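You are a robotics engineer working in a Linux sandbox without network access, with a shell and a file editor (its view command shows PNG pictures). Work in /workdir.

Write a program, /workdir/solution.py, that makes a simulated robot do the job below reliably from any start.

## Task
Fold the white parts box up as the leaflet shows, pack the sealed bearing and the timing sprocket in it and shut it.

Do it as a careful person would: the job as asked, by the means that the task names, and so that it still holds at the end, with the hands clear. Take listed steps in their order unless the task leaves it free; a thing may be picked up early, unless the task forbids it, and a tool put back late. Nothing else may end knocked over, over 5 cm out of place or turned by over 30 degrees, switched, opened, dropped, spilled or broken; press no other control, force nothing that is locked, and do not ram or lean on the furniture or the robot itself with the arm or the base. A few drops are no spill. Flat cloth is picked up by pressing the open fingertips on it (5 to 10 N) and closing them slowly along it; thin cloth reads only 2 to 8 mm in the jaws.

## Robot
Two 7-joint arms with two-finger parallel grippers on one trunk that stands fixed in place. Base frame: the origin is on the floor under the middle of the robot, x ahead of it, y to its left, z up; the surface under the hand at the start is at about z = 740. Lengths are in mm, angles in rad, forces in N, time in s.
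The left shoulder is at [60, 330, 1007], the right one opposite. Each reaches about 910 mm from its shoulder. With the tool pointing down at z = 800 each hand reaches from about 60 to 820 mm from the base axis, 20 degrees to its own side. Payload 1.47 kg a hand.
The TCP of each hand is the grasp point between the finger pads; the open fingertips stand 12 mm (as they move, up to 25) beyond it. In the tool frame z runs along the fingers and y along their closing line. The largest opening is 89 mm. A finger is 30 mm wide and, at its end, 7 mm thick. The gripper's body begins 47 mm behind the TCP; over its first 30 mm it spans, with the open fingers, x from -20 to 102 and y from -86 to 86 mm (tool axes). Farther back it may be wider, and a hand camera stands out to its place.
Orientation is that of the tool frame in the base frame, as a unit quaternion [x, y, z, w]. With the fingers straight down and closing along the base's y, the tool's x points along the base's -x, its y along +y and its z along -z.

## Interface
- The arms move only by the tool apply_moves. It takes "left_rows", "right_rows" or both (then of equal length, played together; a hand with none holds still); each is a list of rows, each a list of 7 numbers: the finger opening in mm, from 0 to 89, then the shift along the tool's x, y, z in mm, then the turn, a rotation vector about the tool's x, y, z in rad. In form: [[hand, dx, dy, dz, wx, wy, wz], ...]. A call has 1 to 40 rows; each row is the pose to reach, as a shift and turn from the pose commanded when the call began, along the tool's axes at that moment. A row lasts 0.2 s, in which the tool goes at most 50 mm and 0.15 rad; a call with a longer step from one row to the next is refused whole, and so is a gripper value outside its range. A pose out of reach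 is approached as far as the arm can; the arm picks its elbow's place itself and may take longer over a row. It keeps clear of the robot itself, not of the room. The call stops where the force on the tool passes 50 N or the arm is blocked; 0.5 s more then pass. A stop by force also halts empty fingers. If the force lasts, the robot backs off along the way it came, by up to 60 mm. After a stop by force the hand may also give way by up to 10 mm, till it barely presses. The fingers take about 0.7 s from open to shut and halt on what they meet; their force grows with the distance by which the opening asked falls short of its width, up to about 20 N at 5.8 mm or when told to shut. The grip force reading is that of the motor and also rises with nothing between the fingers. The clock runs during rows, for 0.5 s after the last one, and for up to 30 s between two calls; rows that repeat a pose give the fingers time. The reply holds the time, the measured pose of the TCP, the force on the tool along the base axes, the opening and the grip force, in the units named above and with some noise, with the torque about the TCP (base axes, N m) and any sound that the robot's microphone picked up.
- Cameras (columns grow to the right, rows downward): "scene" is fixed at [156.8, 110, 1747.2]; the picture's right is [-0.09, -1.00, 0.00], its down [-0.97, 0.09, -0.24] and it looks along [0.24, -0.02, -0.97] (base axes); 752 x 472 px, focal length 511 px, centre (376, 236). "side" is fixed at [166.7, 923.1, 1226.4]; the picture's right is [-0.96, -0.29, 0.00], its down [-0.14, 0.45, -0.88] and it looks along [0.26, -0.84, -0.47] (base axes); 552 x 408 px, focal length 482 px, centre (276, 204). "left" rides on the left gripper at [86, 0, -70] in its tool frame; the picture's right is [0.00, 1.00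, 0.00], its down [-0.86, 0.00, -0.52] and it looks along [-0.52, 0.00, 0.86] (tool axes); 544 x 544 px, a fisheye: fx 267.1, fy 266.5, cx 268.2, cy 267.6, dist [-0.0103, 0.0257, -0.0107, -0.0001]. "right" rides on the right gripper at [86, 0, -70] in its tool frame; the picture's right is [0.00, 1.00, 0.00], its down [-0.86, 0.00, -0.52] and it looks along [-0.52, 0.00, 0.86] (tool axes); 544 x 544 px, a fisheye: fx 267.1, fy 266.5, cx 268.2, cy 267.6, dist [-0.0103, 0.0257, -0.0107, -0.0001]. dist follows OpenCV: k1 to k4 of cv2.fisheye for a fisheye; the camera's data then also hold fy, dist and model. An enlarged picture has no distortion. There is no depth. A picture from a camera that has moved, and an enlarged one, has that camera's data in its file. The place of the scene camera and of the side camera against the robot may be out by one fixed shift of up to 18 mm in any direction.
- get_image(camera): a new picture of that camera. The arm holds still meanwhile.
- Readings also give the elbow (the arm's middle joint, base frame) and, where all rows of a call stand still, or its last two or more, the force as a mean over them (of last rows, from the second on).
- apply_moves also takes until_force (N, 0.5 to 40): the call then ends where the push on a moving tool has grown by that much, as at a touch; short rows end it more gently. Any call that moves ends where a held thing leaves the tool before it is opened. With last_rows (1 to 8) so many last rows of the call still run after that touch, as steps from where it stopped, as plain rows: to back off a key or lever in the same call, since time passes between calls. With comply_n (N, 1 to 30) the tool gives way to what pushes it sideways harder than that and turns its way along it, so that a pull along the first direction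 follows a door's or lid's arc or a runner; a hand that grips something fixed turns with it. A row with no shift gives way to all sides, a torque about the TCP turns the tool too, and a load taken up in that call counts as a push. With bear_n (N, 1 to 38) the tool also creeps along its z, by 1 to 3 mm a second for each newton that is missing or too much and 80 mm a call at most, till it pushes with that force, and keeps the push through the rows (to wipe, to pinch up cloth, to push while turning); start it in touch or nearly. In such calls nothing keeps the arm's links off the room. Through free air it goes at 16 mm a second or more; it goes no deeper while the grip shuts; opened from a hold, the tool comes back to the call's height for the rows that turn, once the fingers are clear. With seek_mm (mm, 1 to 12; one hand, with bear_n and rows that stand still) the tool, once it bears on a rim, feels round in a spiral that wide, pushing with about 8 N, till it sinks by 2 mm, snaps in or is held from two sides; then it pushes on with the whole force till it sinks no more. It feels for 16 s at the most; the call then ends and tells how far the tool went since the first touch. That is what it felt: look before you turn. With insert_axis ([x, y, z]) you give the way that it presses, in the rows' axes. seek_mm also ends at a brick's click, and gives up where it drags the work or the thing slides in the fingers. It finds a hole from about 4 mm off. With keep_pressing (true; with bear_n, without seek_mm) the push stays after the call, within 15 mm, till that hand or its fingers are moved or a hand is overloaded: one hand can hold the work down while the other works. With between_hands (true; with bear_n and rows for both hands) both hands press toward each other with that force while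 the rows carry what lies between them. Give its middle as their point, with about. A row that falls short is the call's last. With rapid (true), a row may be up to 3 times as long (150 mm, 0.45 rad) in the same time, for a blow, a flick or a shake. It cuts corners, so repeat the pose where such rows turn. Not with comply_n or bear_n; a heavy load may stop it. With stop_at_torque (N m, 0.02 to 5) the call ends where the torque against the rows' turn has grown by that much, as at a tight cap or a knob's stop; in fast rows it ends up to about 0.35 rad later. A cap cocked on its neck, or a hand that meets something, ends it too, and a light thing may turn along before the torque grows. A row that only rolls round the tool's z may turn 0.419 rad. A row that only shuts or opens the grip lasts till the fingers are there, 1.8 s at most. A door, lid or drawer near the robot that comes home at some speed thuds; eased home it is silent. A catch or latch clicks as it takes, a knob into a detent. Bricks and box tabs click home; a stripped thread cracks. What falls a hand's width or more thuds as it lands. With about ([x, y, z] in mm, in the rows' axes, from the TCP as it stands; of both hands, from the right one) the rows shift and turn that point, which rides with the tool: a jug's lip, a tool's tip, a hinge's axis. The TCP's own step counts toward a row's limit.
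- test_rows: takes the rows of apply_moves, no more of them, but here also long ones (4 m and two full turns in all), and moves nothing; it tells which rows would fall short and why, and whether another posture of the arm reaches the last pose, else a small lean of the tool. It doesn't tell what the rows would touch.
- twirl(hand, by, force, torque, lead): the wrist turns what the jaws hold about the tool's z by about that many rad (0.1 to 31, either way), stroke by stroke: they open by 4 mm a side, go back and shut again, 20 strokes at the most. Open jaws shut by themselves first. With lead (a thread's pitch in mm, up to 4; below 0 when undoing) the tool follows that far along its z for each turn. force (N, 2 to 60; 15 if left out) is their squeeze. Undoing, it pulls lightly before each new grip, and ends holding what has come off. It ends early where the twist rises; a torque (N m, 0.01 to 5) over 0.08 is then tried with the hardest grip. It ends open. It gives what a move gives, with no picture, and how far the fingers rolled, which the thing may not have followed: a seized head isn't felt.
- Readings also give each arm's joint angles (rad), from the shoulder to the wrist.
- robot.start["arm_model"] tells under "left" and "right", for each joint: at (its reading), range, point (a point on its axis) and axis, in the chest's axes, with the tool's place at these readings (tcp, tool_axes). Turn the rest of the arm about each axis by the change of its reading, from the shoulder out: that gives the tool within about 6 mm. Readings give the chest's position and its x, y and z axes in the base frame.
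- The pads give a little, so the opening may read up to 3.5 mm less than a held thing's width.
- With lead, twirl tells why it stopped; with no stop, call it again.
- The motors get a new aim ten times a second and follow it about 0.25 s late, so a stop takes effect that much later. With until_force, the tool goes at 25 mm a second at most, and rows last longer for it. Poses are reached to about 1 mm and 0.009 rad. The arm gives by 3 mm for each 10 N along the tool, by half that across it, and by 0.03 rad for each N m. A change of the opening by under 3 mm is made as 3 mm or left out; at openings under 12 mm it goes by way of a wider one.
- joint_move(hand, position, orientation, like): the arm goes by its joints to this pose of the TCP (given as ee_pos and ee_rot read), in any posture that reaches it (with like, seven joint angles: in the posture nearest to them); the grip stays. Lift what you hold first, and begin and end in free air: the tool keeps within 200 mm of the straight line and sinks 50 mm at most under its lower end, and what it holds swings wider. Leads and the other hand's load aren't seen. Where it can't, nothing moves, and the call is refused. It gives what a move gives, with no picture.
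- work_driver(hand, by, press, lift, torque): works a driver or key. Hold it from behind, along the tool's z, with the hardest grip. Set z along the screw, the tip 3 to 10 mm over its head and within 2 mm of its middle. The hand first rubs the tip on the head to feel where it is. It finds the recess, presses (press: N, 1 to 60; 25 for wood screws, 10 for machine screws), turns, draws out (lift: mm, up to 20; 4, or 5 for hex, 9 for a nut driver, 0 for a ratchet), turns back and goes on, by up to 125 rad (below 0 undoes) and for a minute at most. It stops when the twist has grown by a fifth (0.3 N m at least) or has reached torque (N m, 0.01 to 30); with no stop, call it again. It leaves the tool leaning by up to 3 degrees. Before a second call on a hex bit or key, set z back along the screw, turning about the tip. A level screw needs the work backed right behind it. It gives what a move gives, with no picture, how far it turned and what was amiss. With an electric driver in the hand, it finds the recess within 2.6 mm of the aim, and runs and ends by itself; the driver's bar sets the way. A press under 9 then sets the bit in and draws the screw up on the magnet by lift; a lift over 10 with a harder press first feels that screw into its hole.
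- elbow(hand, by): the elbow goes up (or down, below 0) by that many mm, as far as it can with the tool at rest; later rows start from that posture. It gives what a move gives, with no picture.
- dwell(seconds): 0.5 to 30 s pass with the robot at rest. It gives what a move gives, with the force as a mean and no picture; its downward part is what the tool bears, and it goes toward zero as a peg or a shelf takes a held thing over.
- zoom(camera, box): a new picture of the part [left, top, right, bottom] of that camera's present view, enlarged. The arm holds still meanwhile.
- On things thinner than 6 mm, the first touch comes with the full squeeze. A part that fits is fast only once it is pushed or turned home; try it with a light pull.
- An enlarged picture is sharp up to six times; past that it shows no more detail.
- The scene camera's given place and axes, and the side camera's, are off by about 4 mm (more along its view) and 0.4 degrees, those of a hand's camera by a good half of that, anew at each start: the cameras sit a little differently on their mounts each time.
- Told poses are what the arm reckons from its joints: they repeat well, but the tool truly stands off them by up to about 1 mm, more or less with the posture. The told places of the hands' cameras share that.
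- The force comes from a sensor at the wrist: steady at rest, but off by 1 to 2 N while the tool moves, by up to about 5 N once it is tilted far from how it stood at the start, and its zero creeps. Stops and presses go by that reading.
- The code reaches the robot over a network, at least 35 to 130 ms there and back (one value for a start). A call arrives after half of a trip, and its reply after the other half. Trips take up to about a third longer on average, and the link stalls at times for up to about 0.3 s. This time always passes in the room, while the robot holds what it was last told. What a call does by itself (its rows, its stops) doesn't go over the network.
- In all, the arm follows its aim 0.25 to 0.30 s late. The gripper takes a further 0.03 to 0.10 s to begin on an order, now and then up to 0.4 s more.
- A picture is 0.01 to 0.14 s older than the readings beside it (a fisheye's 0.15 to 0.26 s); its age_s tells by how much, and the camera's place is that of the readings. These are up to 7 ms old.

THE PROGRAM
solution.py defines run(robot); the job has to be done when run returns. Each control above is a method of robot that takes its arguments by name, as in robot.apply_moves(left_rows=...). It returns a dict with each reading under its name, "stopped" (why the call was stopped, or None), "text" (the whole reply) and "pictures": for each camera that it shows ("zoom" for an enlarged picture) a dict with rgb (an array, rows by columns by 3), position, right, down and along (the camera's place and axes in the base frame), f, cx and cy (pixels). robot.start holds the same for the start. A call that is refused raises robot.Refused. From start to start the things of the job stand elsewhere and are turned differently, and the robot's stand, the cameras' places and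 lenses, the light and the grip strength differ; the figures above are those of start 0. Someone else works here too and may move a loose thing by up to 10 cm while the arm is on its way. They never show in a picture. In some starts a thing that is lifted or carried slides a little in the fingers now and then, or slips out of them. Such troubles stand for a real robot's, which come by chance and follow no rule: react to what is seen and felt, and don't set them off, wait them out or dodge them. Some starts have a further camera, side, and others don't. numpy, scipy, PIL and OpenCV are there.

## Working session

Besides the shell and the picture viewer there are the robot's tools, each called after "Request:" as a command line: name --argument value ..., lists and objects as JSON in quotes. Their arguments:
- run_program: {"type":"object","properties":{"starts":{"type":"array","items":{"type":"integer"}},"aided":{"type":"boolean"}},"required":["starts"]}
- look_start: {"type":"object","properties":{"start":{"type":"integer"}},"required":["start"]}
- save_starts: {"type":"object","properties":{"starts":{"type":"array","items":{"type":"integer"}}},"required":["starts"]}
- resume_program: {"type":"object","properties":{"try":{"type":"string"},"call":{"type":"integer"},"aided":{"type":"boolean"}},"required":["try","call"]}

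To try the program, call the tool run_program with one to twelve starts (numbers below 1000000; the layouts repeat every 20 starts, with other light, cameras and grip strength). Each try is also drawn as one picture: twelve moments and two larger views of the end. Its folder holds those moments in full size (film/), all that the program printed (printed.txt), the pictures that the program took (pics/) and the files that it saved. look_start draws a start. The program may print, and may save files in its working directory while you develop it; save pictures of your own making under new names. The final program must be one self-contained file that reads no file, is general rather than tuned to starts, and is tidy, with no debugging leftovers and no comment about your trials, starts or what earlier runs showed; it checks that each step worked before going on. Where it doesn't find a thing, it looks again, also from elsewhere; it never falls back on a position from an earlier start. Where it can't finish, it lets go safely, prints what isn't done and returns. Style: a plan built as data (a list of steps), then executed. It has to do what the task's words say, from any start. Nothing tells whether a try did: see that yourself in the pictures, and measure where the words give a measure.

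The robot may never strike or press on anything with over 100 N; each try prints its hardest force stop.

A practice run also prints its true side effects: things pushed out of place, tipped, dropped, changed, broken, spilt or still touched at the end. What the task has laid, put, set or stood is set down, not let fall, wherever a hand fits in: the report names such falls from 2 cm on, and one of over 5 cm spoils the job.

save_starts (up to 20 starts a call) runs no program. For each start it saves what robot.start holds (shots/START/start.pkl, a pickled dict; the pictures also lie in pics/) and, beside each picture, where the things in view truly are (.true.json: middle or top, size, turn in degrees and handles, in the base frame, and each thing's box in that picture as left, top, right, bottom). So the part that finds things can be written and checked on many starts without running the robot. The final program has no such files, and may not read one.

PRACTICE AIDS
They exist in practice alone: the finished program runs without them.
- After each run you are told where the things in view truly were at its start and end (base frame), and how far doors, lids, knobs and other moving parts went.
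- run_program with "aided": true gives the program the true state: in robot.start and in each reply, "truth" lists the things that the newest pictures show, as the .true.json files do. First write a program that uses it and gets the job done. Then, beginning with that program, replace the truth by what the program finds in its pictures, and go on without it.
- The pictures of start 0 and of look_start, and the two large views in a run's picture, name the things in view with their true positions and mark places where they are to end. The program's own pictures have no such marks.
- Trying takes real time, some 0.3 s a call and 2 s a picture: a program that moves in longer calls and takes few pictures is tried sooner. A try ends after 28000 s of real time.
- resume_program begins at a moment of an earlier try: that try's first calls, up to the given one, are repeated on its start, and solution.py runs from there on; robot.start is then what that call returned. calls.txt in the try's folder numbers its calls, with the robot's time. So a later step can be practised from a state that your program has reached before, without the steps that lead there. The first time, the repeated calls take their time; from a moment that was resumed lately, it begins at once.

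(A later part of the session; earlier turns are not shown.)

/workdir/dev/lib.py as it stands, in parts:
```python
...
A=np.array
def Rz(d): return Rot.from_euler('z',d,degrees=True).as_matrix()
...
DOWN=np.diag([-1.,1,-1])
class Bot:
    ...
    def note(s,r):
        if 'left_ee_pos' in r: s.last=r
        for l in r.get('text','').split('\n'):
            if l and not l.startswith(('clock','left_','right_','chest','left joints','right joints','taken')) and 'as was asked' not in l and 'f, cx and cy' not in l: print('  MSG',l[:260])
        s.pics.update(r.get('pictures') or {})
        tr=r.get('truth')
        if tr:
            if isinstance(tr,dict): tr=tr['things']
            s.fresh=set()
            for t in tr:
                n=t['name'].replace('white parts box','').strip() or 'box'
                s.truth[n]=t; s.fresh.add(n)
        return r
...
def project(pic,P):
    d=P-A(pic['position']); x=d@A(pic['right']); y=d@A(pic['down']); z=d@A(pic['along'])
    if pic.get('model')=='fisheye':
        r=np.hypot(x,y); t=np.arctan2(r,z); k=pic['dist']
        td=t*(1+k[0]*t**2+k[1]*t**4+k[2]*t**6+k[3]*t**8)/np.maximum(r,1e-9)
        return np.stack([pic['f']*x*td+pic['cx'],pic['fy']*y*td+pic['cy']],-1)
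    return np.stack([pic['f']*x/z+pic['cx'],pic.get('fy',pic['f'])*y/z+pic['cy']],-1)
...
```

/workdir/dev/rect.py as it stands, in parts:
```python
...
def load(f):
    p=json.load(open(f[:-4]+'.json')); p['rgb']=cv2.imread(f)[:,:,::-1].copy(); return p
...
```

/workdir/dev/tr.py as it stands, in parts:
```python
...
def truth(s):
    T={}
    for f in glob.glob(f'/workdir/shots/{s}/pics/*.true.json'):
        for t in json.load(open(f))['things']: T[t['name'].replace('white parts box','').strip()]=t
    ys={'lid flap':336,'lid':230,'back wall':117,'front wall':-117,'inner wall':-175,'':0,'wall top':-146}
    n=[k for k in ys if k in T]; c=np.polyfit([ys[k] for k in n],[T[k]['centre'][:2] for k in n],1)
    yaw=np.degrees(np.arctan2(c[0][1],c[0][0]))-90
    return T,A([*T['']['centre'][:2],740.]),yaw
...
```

Request:
resume_program --try "017_start7" --call 65 --aided true

```text
start 7: the program ran to its end; ended at 187 s after 33 calls; force stops 0; side effects: parts carton is still touched; picture: runs/019_start7/film.png
truly, at the start (base frame, mm): white parts box middle [490.0, 57.0, 741.0], turned 1.0 degrees; sealed bearing middle [323.0, -253.0, 749.0], turned -153.0 degrees; white parts box inside top [489.0, 59.0, 743.0], turned 1.0 degrees; timing sprocket middle [423.0, -283.0, 750.0], turned 103.0 degrees; white parts box back wall middle [487.0, 174.0, 741.0], turned to -0.0 degrees (shut 90.0, open 0.0); white parts box left side middle [377.0, 54.0, 741.0], turned to 0.0 degrees (shut 90.0, open 0.0); white parts box left back ear middle [375.0, 171.0, 741.0], turned to 0.0 degrees (shut 90.0, open 0.0); white parts box right side middle [602.0, 60.0, 741.0], turned to 0.0 degrees (shut 90.0, open 0.0); white parts box right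 back ear middle [598.0, 176.0, 741.0], turned to 0.0 degrees (shut 90.0, open 0.0); white parts box front wall middle [493.0, -60.0, 741.0], turned to -0.0 degrees (shut 90.0, open 0.0); white parts box lid middle [484.0, 286.0, 741.0], turned to 0.0 degrees (shut 90.0, open 0.0); white parts box left front ear middle [381.0, -64.0, 741.0], turned to -0.0 degrees (shut 90.0, open 0.0); white parts box left lid wing middle [382.0, 287.0, 741.0], turned to 0.0 degrees (shut 90.0, open 0.0); white parts box wall top middle [493.0, -89.0, 741.0], turned to -0.0 degrees (shut 90.0, open 0.0); white parts box right front ear middle [605.0, -58.0, 741.0], turned to -0.0 degrees (shut 90.0, open 0.0); white parts box right lid wing middle [585.0, 292.0, 741.0], turned to 0.0 degrees (shut 90.0, open 0.0)
truly, at the end (base frame, mm): white parts box middle [493.0, 58.0, 741.0], turned 1.0 degrees; sealed bearing middle [323.0, -253.0, 749.0], turned -153.0 degrees; white parts box inside top [493.0, 60.0, 743.0], turned 1.0 degrees; timing sprocket middle [423.0, -283.0, 750.0], turned 103.0 degrees; white parts box right side middle [605.0, 61.0, 742.0], turned to 0.1 degrees (shut 90.0, open 0.0); white parts box left side middle [406.0, 56.0, 767.0], turned to 88.8 degrees (shut 90.0, open 0.0); white parts box left back ear middle [386.0, 166.0, 767.0], turned to -38.0 degrees (shut 90.0, open 0.0); white parts box left front ear middle [391.0, -56.0, 767.0], turned to -38.0 degrees (shut 90.0, open 0.0); white parts box right front ear middle [608.0, -57.0, 742.0], turned to 0.0 degrees (shut 90.0, open 0.0); white parts box right back ear middle [602.0, 177.0, 742.0], turned to 0.0 degrees (shut 90.0, open 0.0); white parts box front wall middle [496.0, -59.0, 742.0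], turned to 0.0 degrees (shut 90.0, open 0.0); white parts box back wall middle [490.0, 175.0, 741.0], turned to 0.0 degrees (shut 90.0, open 0.0); white parts box wall top middle [497.0, -88.0, 742.0], turned to -0.0 degrees (shut 90.0, open 0.0); white parts box inner wall middle [498.0, -117.0, 742.0], turned to -0.0 degrees (shut 90.0, open 0.0); leaflet middle [751.0, -16.0, 873.0], turned -95.0 degrees; white parts box right lid wing middle [589.0, 293.0, 742.0], turned to 0.0 degrees (shut 90.0, open 0.0)
truly, parts that move: white parts box back wall turns from 90 (shut) to 0 (open) degrees: -0 at the start, -0 to -0 on the way, 0 at the end; white parts box left side turns from 90 (shut) to 0 (open) degrees: 0 at the start, 0 to 160.9 on the way, 88.8 at the end; white parts box left back ear turns from 90 (shut) to 0 (open) degrees: 0 at the start, -77.5 to 0 on the way, -38 at the end; white parts box right side turns from 90 (shut) to 0 (open) degrees: 0 at the start, 0 to 0.1 on the way, 0.1 at the end; white parts box right back ear turns from 90 (shut) to 0 (open) degrees: 0 at the start, 0 to 0 on the way, 0 at the end; white parts box front wall turns from 90 (shut) to 0 (open) degrees: -0 at the start, -0 to -0 on the way, 0 at the end; white parts box lid turns from 90 (shut) to 0 (open) degrees: 0 at the start, 0 to 0 on the way, 0 at the end; white parts box left front ear turns from 90 (shut) to 0 (open) degrees: -0 at the start, -77.5 to -0 on the way, -38 at the end
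  OFF left [-9.9  1.8 -1.9] [0.54, 0.49, -0.0, 1.92, 0.21, 1.05, 1.99]
[493.  58. 740.] 1.1815665497682204
hold [ 5.2 -0.7 24.2]
100 [-84.   -0.1  40.4] [-4.1 -0.1 -1.3] [ 5.4 -1.  24. ] 93.3 [494.0, 58.0, 741.0] 1.0 87.1
rest [-128.   -0.   36.] [ 0.2  0.1 -0.3] [ 5.  -1.  24.2] 47.2 [494.0, 58.0, 741.0] 1.0 89.3
120 [-69.3  -0.2  37.5] [-3.3 -2.1  2.1] [ 5.1 -0.9 23.9] 115.7 [494.0, 58.0, 741.0] 1.0 93.0
rest [-128.8   -0.2   36.2] [-0.2  0.2  0.2] [ 4.9 -0.9 24.2] 58.9 [494.0, 58.0, 741.0] 1.0 96.0
140 [-58.4  -0.1  30.2] [-4.2 -2.1  3.6] [ 4.9 -0.6 24.3] 135.0 [494.0, 58.0, 741.0] 1.0 100.5
rest [-128.     0.5   36.3] [ 0.4 -0.2 -0.1] [ 4.7 -0.8 24.4] 70.2 [494.0, 58.0, 741.0] 1.0 104.3
160 [-52.1   0.1  24.1] [-8.3 -6.6 15.8] [ 4.9 -0.7 24.1] 147.4 [494.0, 58.0, 741.0] 1.0 109.5
rest [-128.    -0.    35.9] [ 0.4  0.3 -0.1] [ 4.2 -0.5 24.7] 80.1 [494.0, 58.0, 741.0] 1.0 114.2
175 [-48.    0.2  15.5] [-8.1 -8.  19.1] [ 5.  -0.5 24.1] 160.9 [494.0, 58.0, 741.0] 1.0 120.0
rest [-128.1   -0.6   35.8] [-0.2  0.6 -0.5] [ 3.8 -0.3 25.2] 88.8 [494.0, 58.0, 741.0] 1.0 125.5
later [-128.3   -0.5   35.7] [-0.1  0.4 -0.2] [ 2.4  0.6 25.7] 88.8 [493.0, 58.0, 741.0] 1.0 156.1
later [-128.3   -0.5   35.7] [ 0.1  0.4 -0.2] [ 2.1  0.4 26. ] 88.8 [493.0, 58.0, 741.0] 1.0 186.7
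```

```bash
cd /workdir; ls runs/019_start7 runs/018_start7; cat > dev/kin.py <<'E'
class Arm:
    def __init__(s,start,h):
        m=start['arm_model'][h]; C=A(start['chest axes'],float).T; o=A(start['chest position'],float)
        s.q0=A(m['at']); s.lim=A(m['range']); s.pt=A(m['point'])@C.T+o; s.ax=A(m['axis'])@C.T; s.ax/=np.linalg.norm(s.ax,axis=1)[:,None]
        s.tcp=C@m['tcp']+o; s.R0=Rot.from_matrix(C@A(m['tool_axes']).T).as_matrix()
    def fk(s,q):
        R=np.eye(3); t=np.zeros(3); P=[]; X=[]
        for i,Ri in enumerate(Rot.from_rotvec(s.ax*(A(q)-s.q0)[:,None]).as_matrix()):
            P.append(R@s.pt[i]+t); X.append(R@s.ax[i])
            t=t+R@(s.pt[i]-Ri@s.pt[i]); R=R@Ri
        return R@s.tcp+t,R@s.R0,A(P),A(X)
    def jac(s,q,tip=np.zeros(3)):
        p,R,P,X=s.fk(q)
        return np.vstack([np.cross(X,p+R@tip-P).T,X.T])
E
cat > /tmp/fit.py <<'E'
exec(open('/workdir/dev/lib.py').read()); exec(open('/workdir/dev/kin.py').read())
import glob
np.set_printoptions(precision=2)
st=pickle.load(open('/workdir/shots/7/start.pkl','rb')); arms={h:Arm(st,h) for h in ('left','right')}
M=[];Y=[];I=[]
for f in sorted(glob.glob('/workdir/runs/*/**/data.txt',recursive=True)):
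    for l in open(f):
        for h,q,cp,cR,p,qt,F,T in eval(l):
            a=arms[h]; pf,Rf,_,_=a.fk(q); J=a.jac(q); J[:3]/=1000
            tau=J.T@np.r_[F,T]; R=Rot.from_quat(qt).as_matrix()
            d=np.r_[A(p)-cp,Rot.from_matrix(R@A(cR).T).as_rotvec()*1000]
            if np.linalg.norm(F)>3 and np.linalg.norm(d[:3])>1:
                M.append(J*tau*1000);Y.append(d);I.append((h,A(F),pf-p))
M=A(M);Y=A(Y); w=A([1,1,1,.3,.3,.3])
c=np.linalg.lstsq((M*w[None,:,None]).reshape(-1,7),(Y*w).ravel(),rcond=None)[0]; print(1/c)
for m,y,i in list(zip(M,Y,I))[::3]: print(i,y,m@c-y)
E
python3 /tmp/fit.py
```

```text
runs/018_start7:
calls.txt
data.txt
film
film.png
pics
printed.txt
solution.py
state.txt

runs/019_start7:
calls.txt
data.txt
film
film.png
pics
printed.txt
solution.py
state.txt
[ 899.48  486.41  536.48 1484.7  7511.96  410.1    16.24]
('left', array([-0.8,  0.5,  5.5]), array([ 0.49, -0.36, -0.33])) [ 0.07 -1.    2.65  3.66 -0.45 -3.07] [ 1.56  0.49  0.01 -5.26 -5.27  3.99]
('left', array([-0.6,  0.7, 28.8]), array([ 0.8 ,  0.16, -0.38])) [  7.43  -2.42  16.6   -0.22 -24.66  -1.69] [  2.47  -0.77  -1.11  -8.99 -11.91   1.43]
('left', array([-1.5,  0.6,  3.9]), array([ 0.06, -0.66,  0.33])) [  9.31  -2.57  16.66  -1.81 -28.62   0.45] [ -8.61   2.15 -15.17   0.8   26.     0.17]
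('left', array([ 0.7, -0.5,  3.1]), array([-0.7 , -0.64, -0.51])) [  9.61  -2.47  16.56  -1.81 -28.62   0.45] [ -8.26   1.98 -14.57   0.63  23.54  -0.83]
('left', array([ 0.7, -0.3,  3.3]), array([-0.7 , -0.64, -0.51])) [  9.61  -2.47  16.56  -1.81 -28.62   0.45] [ -8.14   2.08 -14.49   0.66  23.09  -1.14]
('left', array([ 0.4, -0.6,  3.2]), array([-0.6 , -0.64, -0.51])) [  9.51  -2.47  16.56  -1.81 -28.62   0.45] [ -8.4    1.81 -14.68   0.56  24.2   -0.89]
('left', array([-0.1, -0.8,  3.3]), array([-0.6 , -0.64, -0.51])) [  9.51  -2.47  16.56  -1.81 -28.62   0.45] [ -8.65   1.55 -14.75   0.44  24.86  -0.86]
('left', array([-0.3, -0.6,  3.4]), array([-0.6 , -0.64, -0.51])) [  9.51  -2.47  16.56  -1.81 -28.62   0.45] [ -8.67   1.61 -14.78   0.51  24.69  -1.53]
('left', array([-0.2, -0.4,  3.1]), array([-0.6 , -0.64, -0.51])) [  9.51  -2.47  16.56  -1.81 -28.62   0.45] [ -8.68   1.79 -14.94   0.69  24.89  -1.52]
('left', array([ 1.6,  1. , 23.1]), array([ 0.2 , -0.48, -0.51])) [  8.33  -2.3   17.86  -7.59 -22.89   4.25] [ 0.21 -0.42 -0.25 -5.87 -7.32 -1.73]
('left', array([ 5.4, -0.9, 24. ]), array([-0.17, -1.19, -0.62])) [ 10.    -2.9   19.65 -11.45 -30.15   6.36] [ 0.57 -0.58  0.37 -4.8  -7.13 -2.53]
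('left', array([ 5.1, -0.8, 23.9]), array([-0.46, -1.13, -0.63])) [  9.8   -2.8   19.65  -8.65 -30.11   5.89] [ 0.56 -0.66  0.12 -7.45 -6.5  -2.54]
('left', array([ 4.9, -0.5, 24.3]), array([-0.36, -1.13, -0.63])) [  9.7   -2.8   19.65  -8.65 -30.11   5.89] [ 0.78 -0.52  0.31 -7.13 -6.69 -1.35]
('left', array([ 4.9, -0.6, 24.1]), array([-0.26, -1.23, -0.63])) [  9.6   -2.7   19.65  -8.65 -30.11   5.89] [ 0.79 -0.67  0.17 -7.33 -6.48 -2.28]
('left', array([ 5. , -0.4, 24.1]), array([-0.06, -1.23, -0.63])) [  9.4   -2.7   19.65  -9.12 -30.12   3.1 ] [ 1.05 -0.5   0.14 -6.98 -6.47 -0.1 ]
```

```bash
cd /workdir; sed -i 's/if np.linalg.norm(F)>3 and np.linalg.norm(d\[:3\])>1:/if np.linalg.norm(F)>3 and 1<np.linalg.norm(d[:3])<1.5*np.linalg.norm(F):/; s/\[::3\]/[::1]/' /tmp/fit.py; python3 /tmp/fit.py | awk 'NR<6||NR%2==0'; tail -3 runs/019_start7/data.txt | cut -c1-1200
```

```text
[ 502.63  463.88  566.09 5594.8   885.18  598.4    21.02]
('left', array([-0.8,  0.5,  5.5]), array([ 0.49, -0.36, -0.33])) [ 0.07 -1.    2.65  3.66 -0.45 -3.07] [ 1.28  0.62 -0.11 -5.07 -4.8   3.77]
('left', array([-7.9,  2.8, 22.8]), array([-0.3 ,  0.04, -1.32])) [ 0.67 -1.4  11.05  6.48 -3.2  -2.57] [  2.84  -1.46  -2.07 -12.39 -12.25   4.63]
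('left', array([ 0.7, -0.6, 23.1]), array([ 0.76,  0.58, -0.3 ])) [  6.16  -2.79  13.91  -1.91 -20.76  -3.8 ] [ 0.22  0.39 -1.83 -4.78 -6.36  2.67]
('left', array([-0.6,  0.7, 28.8]), array([ 0.8 ,  0.16, -0.38])) [  7.43  -2.42  16.6   -0.22 -24.66  -1.69] [ 0.38  0.01 -2.12 -7.68 -7.67  1.18]
('left', array([ 2.7, -0.2, 26.6]), array([-0.31, -0.52, -0.84])) [  9.21  -2.77  16.36  -1.8  -29.12  -2.33] [-0.73  1.08 -1.91 -5.53 -5.24  1.15]
('right', array([-2.8, -0.3,  1.8]), array([0.53, 0.85, 0.12])) [-0.97 -0.22  0.61  2.    0.02  3.3 ] [-0.36  1.41 -0.34 -0.77  0.77 -0.29]
('left', array([-0.7,  1.3, 21.1]), array([-0.07, -0.81, -0.05])) [  5.29  -1.65  15.06  -6.29 -15.89   3.98] [ 0.69 -0.55 -0.13 -4.63 -7.04 -1.72]
('left', array([ 5.2, -0.7, 24.2]), array([-0.64, -0.65, -0.68])) [ 10.1   -2.9   19.65  -9.12 -30.12   3.1 ] [-1.    0.61 -0.31 -6.16 -3.08 -0.09]
('left', array([ 5.4, -0.9, 24. ]), array([-0.17, -1.19, -0.62])) [ 10.    -2.9   19.65 -11.45 -30.15   6.36] [-0.94  0.56 -0.37 -3.41 -2.93 -1.91]
('left', array([ 5. , -0.9, 24.2]), array([-0.56, -1.13, -0.63])) [  9.9   -2.8   19.65  -8.65 -30.11   5.89] [-0.99  0.29 -0.38 -6.04 -2.71 -1.04]
('right', array([-3.3, -2.2,  2.1]), array([ 0.19, -0.03, -1.19])) [-1.42 -0.19  0.61 -4.02  1.96  3.38] [ 0.56  0.69 -0.42  3.96 -1.13 -2.91]
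('left', array([ 4.9, -0.5, 24.3]), array([-0.36, -1.13, -0.63])) [  9.7   -2.8   19.65  -8.65 -30.11   5.89] [-0.64  0.64 -0.4  -5.86 -2.7  -0.8 ]
('left', array([ 4.7, -0.7, 24.4]), array([-0.26, -1.13, -0.63])) [  9.6   -2.8   19.65 -10.07 -28.73   6.12] [-0.72  0.35 -0.39 -4.48 -3.89 -1.07]
('right', array([-8.2, -6.8, 15.8]), array([ 0.41,  0.01, -0.99])) [-2.79  0.13  7.41 -5.96 -4.06  3.38] [ 1.91  2.82 -2.62  9.88 -2.38 -1.91]
('left', array([ 5. , -0.4, 24.1]), array([-0.06, -1.23, -0.63])) [  9.4   -2.7   19.65  -9.12 -30.12   3.1 ] [-0.36  0.67 -0.56 -5.57 -2.51  0.84]
('left', array([ 3.8, -0.2, 25.2]), array([-0.45, -1.07, -0.64])) [  9.3   -2.7   19.65 -10.07 -28.73   6.12] [-0.44  0.29 -0.19 -4.19 -3.75 -0.14]
[('left', [0.463, 0.815, -0.04, 1.412, 0.19, 1.185, 1.936], [561.203346672314, 62.19806288914598, 746.8480292389822], [[-0.028124868736611193, 0.9462725197970194, -0.3221448587755952], [0.9995899581757342, 0.024890538834961222, -0.014155443855273231], [-0.005376548407937609, -0.32241088591036293, -0.9465845516242657]], [570.6, 59.5, 766.5], [0.688, 0.71, -0.113, -0.098], [4.2, -0.4, 24.7], [0.21, 0.09, -0.04]), ('right', [2.894, -0.866, -1.843, 2.108, -1.021, 1.04, -1.56], [350.0304061729061, 55.05123060993396, 800.0], [[-0.9997873694202372, -0.020620764965496818, 0.0], [-0.020620764965496818, 0.9997873694202372, 0.0], [0.0, 0.0, -1.0]], [350.0, 55.0, 799.9], [-0.012, 1.0, -0.001, 0.0], [0.4, 0.3, -0.1], [-0.05, 0.07, 0.01])]
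[('left', [0.463, 0.815, -0.04, 1.412, 0.19, 1.185, 1.936], [561.203346672314, 62.19806288914598, 746.8480292389822], [[-0.028124868736611193, 0.9462725197970194, -0.3221448587755952], [0.9995899581757342, 0.024890538834961222, -0.014155443855273231], [-0.005376548407937609, -0.32241088591036293, -0.9465845516242657]], [570.6, 59.5, 766.5], [0.689, 0.709, -0.112, -0.098], [5.0, -0.4, 24.1], [0.21, 0.1, -0.06]), ('right', [2.962, -0.977, -1.957, 1.892, -1.066, 1.084, -1.7], [431.23019125311, 56.725988398041146, 770.4805217570439], [[-0.9997873694202372, -0.020620764965496818, 0.0], [-0.020620764965496818, 0.9997873694202372, 0.0], [0.0, 0.0, -1.0]], [429.8, 57.0, 779.4], [-0.012, 1.0, -0.003, 0.004], [-7.9, -8.2, 19.1], [-0.2, -0.09, -0.11])]
[('left', [0.463, 0.815, -0.04, 1.412, 0.19, 1.187, 1.936], [561.203346672314, 62.19806288914598, 746.8480292389822], [[-0.028124868736611193, 0.9462725197970194, -0.3221448587755952], [0.9995899581757342, 0.024890538834961222, -0.014155443855273231], [-0.005376548407937609, -0.32241088591036293, -0.9465845516242657]], [570.5, 59.5, 766.5], [0.688, 0.71, -0.113, -0.098], [3.8, -0.2, 25.2], [0.24, 0.12, -0.01]), ('right', [2.89, -0.869, -1.841, 2.11, -1.025, 1.042, -1.559], [350.0304061729061, 55.05123060993396, 800.0], [[-0.9997873694202372, -0.020620764965496818, 0.0], [-0.020620764965496818, 0.9997873694202372, 0.0], [0.0, 0.0, -1.0]], [349.9, 54.4, 799.8], [-0.012, 1.0, -0.001, 0.001], [-0.2, 0.6, -0.5], [-0.08, -0.04, 0.02])]
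```

```bash
cd /workdir; cat dev/tr.py dev/rect.py; cat > /tmp/top.py <<'E'
exec(open('/workdir/dev/lib.py').read())
import cv2,sys,json,glob
sys.path.insert(0,'/workdir/dev')
T=[]
for s in range(20):
    st=pickle.load(open(f'/workdir/shots/{s}/start.pkl','rb'))
    th={}
    for f in glob.glob(f'/workdir/shots/{s}/pics/*.true.json'):
        d=json.load(open(f))
        for t in (d['things'] if isinstance(d,dict) else d): th[t['name']]=t
    pic=st['pictures']['scene']; k=2.6
    X,Y=np.meshgrid(np.arange(1000,50,-k),np.arange(750,-600,-k),indexing='ij')
    u=project(pic,np.stack([X,Y,0*X+740],-1).reshape(-1,3)).reshape(*X.shape,2).astype('f4')
    im=cv2.remap(pic['rgb'],u[...,0],u[...,1],cv2.INTER_LINEAR)[...,::-1].copy()
    px=lambda p:(int((750-p[1])/k),int((1000-p[0])/k))
    b=th['white parts box']; o=A(b['centre'],float); B=Rz(b['yaw'])
    out=[(138,-148),(88,-148),(84,-202),(-84,-202),(-88,-148),(-138,-148),(-138,148),(-126,200),(-126,300),(-66,362),(66,362),(126,300),(126,200),(138,148)]
    cv2.polylines(im,[A([px(o+B@[*p,0]) for p in out])],True,(0,255,0))
    l=th.get('leaflet'); msg=''
    if l:
        L=Rz(l['yaw']); c=A(l['centre'],float)
        cv2.polylines(im,[A([px(c+L@[a*210,d*96,0]) for a,d in((1,1),(1,-1),(-1,-1),(-1,1))])],True,(0,0,255))
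        msg=f"leaf {(c-o)@B} yaw {l['yaw']+90}"
    for n in('sealed bearing','timing sprocket'):
        if n in th: cv2.circle(im,px(th[n]['centre']),10,(255,255,0)); msg+=f" {n[0]} {((A(th[n]['centre'])-o)@B)[:2]}"
    for y in(330,-330): cv2.circle(im,px((60,y)),8,(255,0,255),-1)
    cv2.putText(im,str(s),(5,25),0,.8,(0,255,255),2); T.append(im)
    print(s,o[:2],b['yaw'],msg)
cv2.imwrite('/workdir/v/top.png',np.vstack([np.hstack(T[i:i+4]) for i in range(0,20,4)]))
E
python3 /tmp/top.py
```

```text
import json,glob,numpy as np,collections,sys
sys.path.insert(0,'/workdir/dev'); from lib import *
def truth(s):
    T={}
    for f in glob.glob(f'/workdir/shots/{s}/pics/*.true.json'):
        for t in json.load(open(f))['things']: T[t['name'].replace('white parts box','').strip()]=t
    ys={'lid flap':336,'lid':230,'back wall':117,'front wall':-117,'inner wall':-175,'':0,'wall top':-146}
    n=[k for k in ys if k in T]; c=np.polyfit([ys[k] for k in n],[T[k]['centre'][:2] for k in n],1)
    yaw=np.degrees(np.arctan2(c[0][1],c[0][0]))-90
    return T,A([*T['']['centre'][:2],740.]),yaw
if __name__=='__main__':
  acc=collections.defaultdict(list)
  for s in range(20):
    T,o,yaw=truth(s); B=Rz(yaw)
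    for n,t in T.items():
        if 'pivot' in t:
            for k in ('pivot','centre'): acc[n,k].append((A(t[k])-o)@B)
    print(s,o[:2],round(yaw,1),'B',((A(T['sealed bearing']['centre'])-o)@B)[:2],'S',((A(T['timing sprocket']['centre'])-o)@B)[:2], (((A(T['leaflet']['centre'])-o)@B)[:2],T['leaflet']['yaw']) if 'leaflet' in T else '')
  for k in sorted(acc): print(k,np.mean(acc[k],0)[:2],end='; ')
import sys,json,cv2,numpy as np
sys.path.insert(0,'/workdir/dev')
from lib import *
def load(f):
    p=json.load(open(f[:-4]+'.json')); p['rgb']=cv2.imread(f)[:,:,::-1].copy(); return p
def rect(pic,o,B,xr,yr,s,z=3):
    # image: columns = -y, rows = -x
    ys=np.arange(yr[1],yr[0],-1/s); xs=np.arange(xr[1],xr[0],-1/s)
    Y,X=np.meshgrid(ys,xs); P=np.stack([X,Y,np.full_like(X,z)],-1).reshape(-1,3)@B.T+o
    u=project(pic,P).reshape(*X.shape,2).astype(np.float32)-.5
    return cv2.remap(pic['rgb'],u[...,0],u[...,1],cv2.INTER_CUBIC)
0 [485. 130.] 24.0  s [-130.9 -244.9] t [-256.6 -106.8]
1 [394. 214.] 22.0 leaf [ 286.4 -158.8  132. ] yaw -11.0 s [-190.9 -176.3] t [-100.7 -350.8]
2 [522. -58.] 9.0  s [  93.6 -265.9] t [ 117.  -194.7]
3 [470.  31.] 22.0  s [-271.1 -150.4] t [ -20.7 -251.5]
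4 [394. 109.] -4.0 leaf [385.7 146.3 132. ] yaw 12.0 s [  65.9 -340.2] t [ 152.4 -344.2]
5 [463. 173.] -4.0  s [  -3.  -402.2] t [ 118.5 -289.4]
6 [498. 159.] 5.0  s [ -19.3 -301.5] t [  74.3 -240.4]
7 [490.  57.] 1.0  s [-172.4 -307. ] t [ -72.9 -338.8]
8 [466.  94.] 30.0 leaf [382.3 -19.8 132. ] yaw 9.0 s [-125.2 -182.9] t [  69.7 -309.3]
9 [423. 107.] 28.0 leaf [ 364.6 -125.9  132. ] yaw 13.0 s [-198.1 -263.9] t [ -64.4 -391.6]
10 [578. -23.] 21.0  s [-178.8 -175.6] t [  -2.3 -262.6]
11 [494. 223.] 9.0  s [-107.2 -306. ] t [ -19.8 -361.4]
12 [514. 125.] -18.0  s [ 214.6 -268.8] t [  65.1 -339.5]
13 [535.  61.] -21.0  s [ 104.9 -256.5] t [ 268.8 -156. ]
14 [386.  69.] 8.0 leaf [270.2  69.1 132. ] yaw -1.0 s [-136.7 -282.7] t [  63.2 -362.3]
15 [406. 133.] -5.0  s [ 108.9 -235.4] t [ 190.9 -231.2]
16 [564. 100.] -2.0  s [-145.6 -244.2] t [ -16.  -343.8]
17 [504. 113.] -19.0 leaf [260.7 244.2 132. ] yaw 1.0 s [ -13.9 -230. ] t [ 157.8 -157.2]
18 [508. 129.] -11.0  s [ 137.1 -281. ] t [   0.6 -254.6]
19 [501. 184.] 40.0  s [-201.1 -151. ] t [-120.9 -379. ]
```

View /workdir/v/top.png

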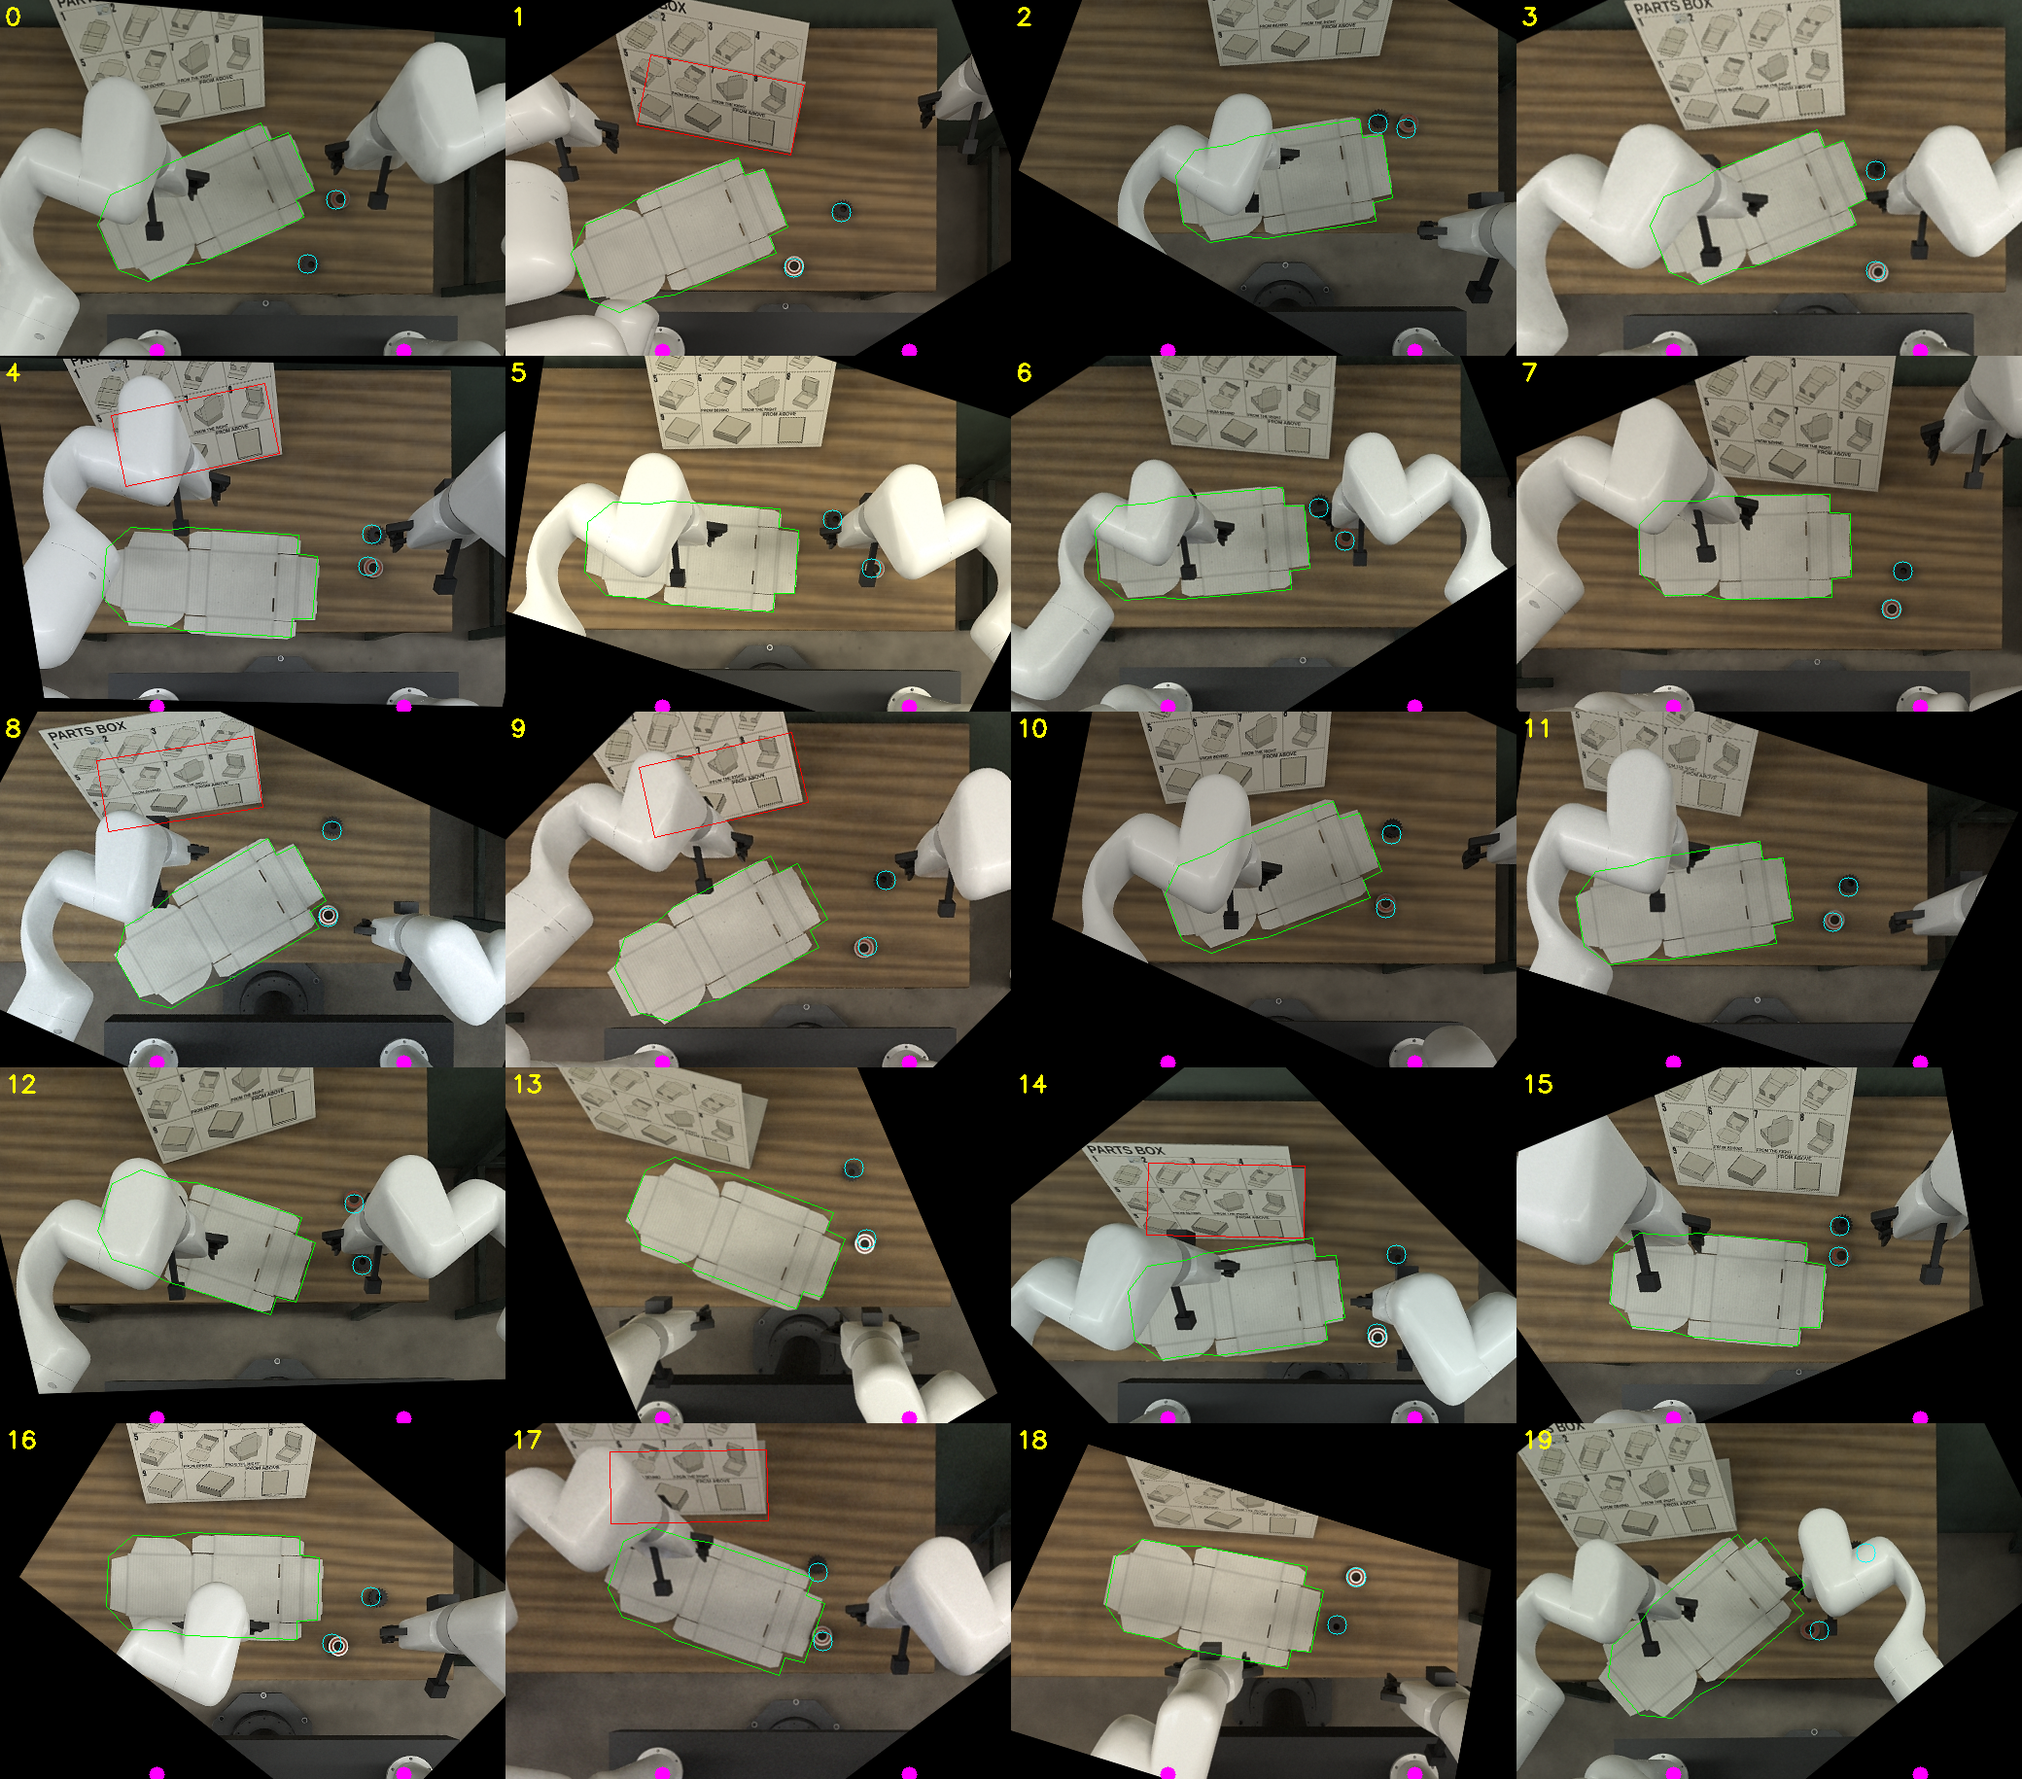

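```bash
cd /workdir; cat > /tmp/p.py <<'E'
exec(open('/workdir/dev/lib.py').read()); exec(open('/workdir/dev/kin.py').read())
for s in range(20):
    st=pickle.load(open(f'/workdir/shots/{s}/start.pkl','rb'))
    print(s,*[f"{A(st[h+'_ee_pos']).round()} {A(st[h+'_joint angles'])} y{np.degrees(Rot.from_matrix(Rot.from_quat(st[h+'_ee_rot']).as_matrix()@DOWN).as_rotvec()).round()}" for h in('left','right')],st['chest position'])
E
python3 /tmp/p.py
```

```text
0 [ 389.  251. 1049.] [ 0.6 -0.5 -0.3  2.3 -0.1  1.4 -2.8] y[0. 0. 0.] [ 448. -117. 1022.] [ 0.6 -0.1 -0.1  2.  -0.   1.2 -2.6] y[0. 0. 0.] [0.2, -0.0, 1007.0]
1 [497. 405. 988.] [-1.3 -0.2  1.   2.1  0.2  1.2  2.8] y[0. 0. 0.] [ 550. -330.  988.] [ 1.8 -0.7 -1.5  1.9 -0.7  1.4 -2.6] y[0. 0. 0.] [-0.1, -0.0, 1007.0]
2 [521.  83. 976.] [ 0.1  0.2  0.5  1.8 -0.1  1.2 -2.6] y[0. 0. 0.] [ 381. -263. 1082.] [ 1.3 -0.8 -0.7  2.2 -0.5  1.6 -2.4] y[ 0. -0.  0.] [0.1, 0.2, 1006.9]
3 [ 382.   87. 1082.] [ 0.7 -0.3 -0.1  2.  -0.   1.4 -2.5] y[0. 0. 0.] [ 394. -244. 1044.] [ 1.3 -0.7 -0.8  2.2 -0.5  1.5 -2.4] y[0. 0. 0.] [0.1, -0.2, 1007.0]
4 [519. 191. 989.] [ 0.1  0.   0.2  2.  -0.   1.2 -2.8] y[ 0. -0.  0.] [ 397. -239. 1081.] [ 1.3 -0.7 -0.8  2.1 -0.4  1.6 -2.4] y[ 0.  0. -0.] [0.0, -0.0, 1006.9]
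5 [ 442.  233. 1018.] [ 1.3 -0.5 -0.9  2.2 -0.4  1.3 -2.6] y[0. 0. 0.] [ 449. -113.  974.] [ 0.5 -0.1  0.   2.1  0.   1.1 -2.6] y[-0.  0.  0.] [-0.0, -0.1, 1007.0]
6 [ 426.  180. 1012.] [ 0.7 -0.3 -0.3  2.2 -0.1  1.2 -2.7] y[0. 0. 0.] [ 440. -145. 1063.] [ 1.5 -0.3 -0.9  2.  -0.3  1.4 -2.5] y[ 0. -0.  0.] [-0.1, 0.0, 1006.9]
7 [ 450.  108. 1005.] [ 0.5 -0.1  0.   2.   0.   1.2 -2.6] y[ 0. -0.  0.] [ 567. -346. 1025.] [ 1.9 -0.7 -1.5  1.7 -0.7  1.5 -2.7] y[-0.  0. -0.] [-0.0, -0.1, 1006.7]
8 [592. 230. 976.] [-0.5  0.3  0.7  1.7 -0.2  1.2 -2.8] y[0. 0. 0.] [ 443. -214.  976.] [ 1.6 -0.6 -1.1  2.2 -0.6  1.3 -2.4] y[0. 0. 0.] [0.3, -0.1, 1007.1]
9 [536.  90. 972.] [ 0.1  0.2  0.4  1.8 -0.1  1.2 -2.6] y[0. 0. 0.] [ 483. -342. 1024.] [ 1.2 -0.5 -1.1  2.1 -0.4  1.3 -2.8] y[ 0. -0.  0.] [-0.1, 0.2, 1007.1]
10 [ 446.  121. 1004.] [ 0.7 -0.1 -0.2  2.1 -0.   1.2 -2.6] y[0. 0. 0.] [ 477. -352. 1044.] [-1.1 -0.3  0.9  2.   0.3  1.4  2.9] y[0. 0. 0.] [-0.0, -0.0, 1007.0]
11 [ 484.  326. 1046.] [ 1.3 -0.4 -1.   2.  -0.4  1.4 -2.8] y[0. 0. 0.] [ 367. -137. 1075.] [ 1.1 -0.4 -0.4  2.1 -0.2  1.4 -2.4] y[0. 0. 0.] [0.1, 0.1, 1007.0]
12 [ 425.  183. 1028.] [ 0.7 -0.3 -0.3  2.2 -0.1  1.3 -2.7] y[0. 0. 0.] [ 436. -156. 1011.] [ 1.5 -0.4 -0.9  2.1 -0.3  1.3 -2.5] y[0. 0. 0.] [-0.2, 0.0, 1007.0]
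13 [ 430.  170. 1002.] [ 0.7 -0.3 -0.2  2.2 -0.1  1.2 -2.7] y[0. 0. 0.] [ 419. -196. 1033.] [ 1.4 -0.5 -0.8  2.2 -0.4  1.4 -2.4] y[-0.  0.  0.] [-0.1, 0.1, 1007.0]
14 [ 449.  114. 1044.] [ 0.6 -0.1 -0.   1.9 -0.   1.3 -2.6] y[0. 0. 0.] [ 390. -250. 1083.] [ 1.3 -0.7 -0.7  2.1 -0.5  1.6 -2.4] y[ 0. -0.  0.] [-0.2, 0.1, 1006.9]
15 [ 407.  220. 1068.] [ 0.6 -0.4 -0.3  2.1 -0.1  1.4 -2.7] y[0. 0. 0.] [ 420. -195. 1061.] [ 1.4 -0.5 -0.8  2.1 -0.4  1.4 -2.4] y[ 0. -0.  0.] [-0.0, -0.0, 1006.8]
16 [ 435.  159. 1005.] [ 0.7 -0.2 -0.2  2.2 -0.1  1.2 -2.7] y[0. 0. 0.] [ 420. -193. 1042.] [ 1.4 -0.5 -0.8  2.1 -0.4  1.4 -2.4] y[-0.  0.  0.] [-0.1, 0.0, 1007.0]
17 [551. 193. 975.] [ 2.2 -0.6 -1.6  1.8 -0.6  1.3 -2.4] y[ 0. -0.  0.] [ 411. -213. 1039.] [ 1.4 -0.6 -0.8  2.2 -0.4  1.4 -2.4] y[ 0. -0.  0.] [-0.1, 0.2, 1007.0]
18 [ 439.  147. 1010.] [ 0.7 -0.2 -0.2  2.1 -0.   1.2 -2.7] y[0. 0. 0.] [ 405. -223. 1034.] [ 1.4 -0.6 -0.8  2.2 -0.5  1.4 -2.4] y[0. 0. 0.] [0.1, 0.0, 1007.0]
19 [ 411.  212. 1020.] [ 0.7 -0.4 -0.3  2.2 -0.1  1.3 -2.7] y[0. 0. 0.] [ 442. -136. 1047.] [ 1.  -0.2 -0.5  2.  -0.1  1.3 -2.6] y[ 0.  0. -0.] [-0.1, 0.2, 1007.0]
```

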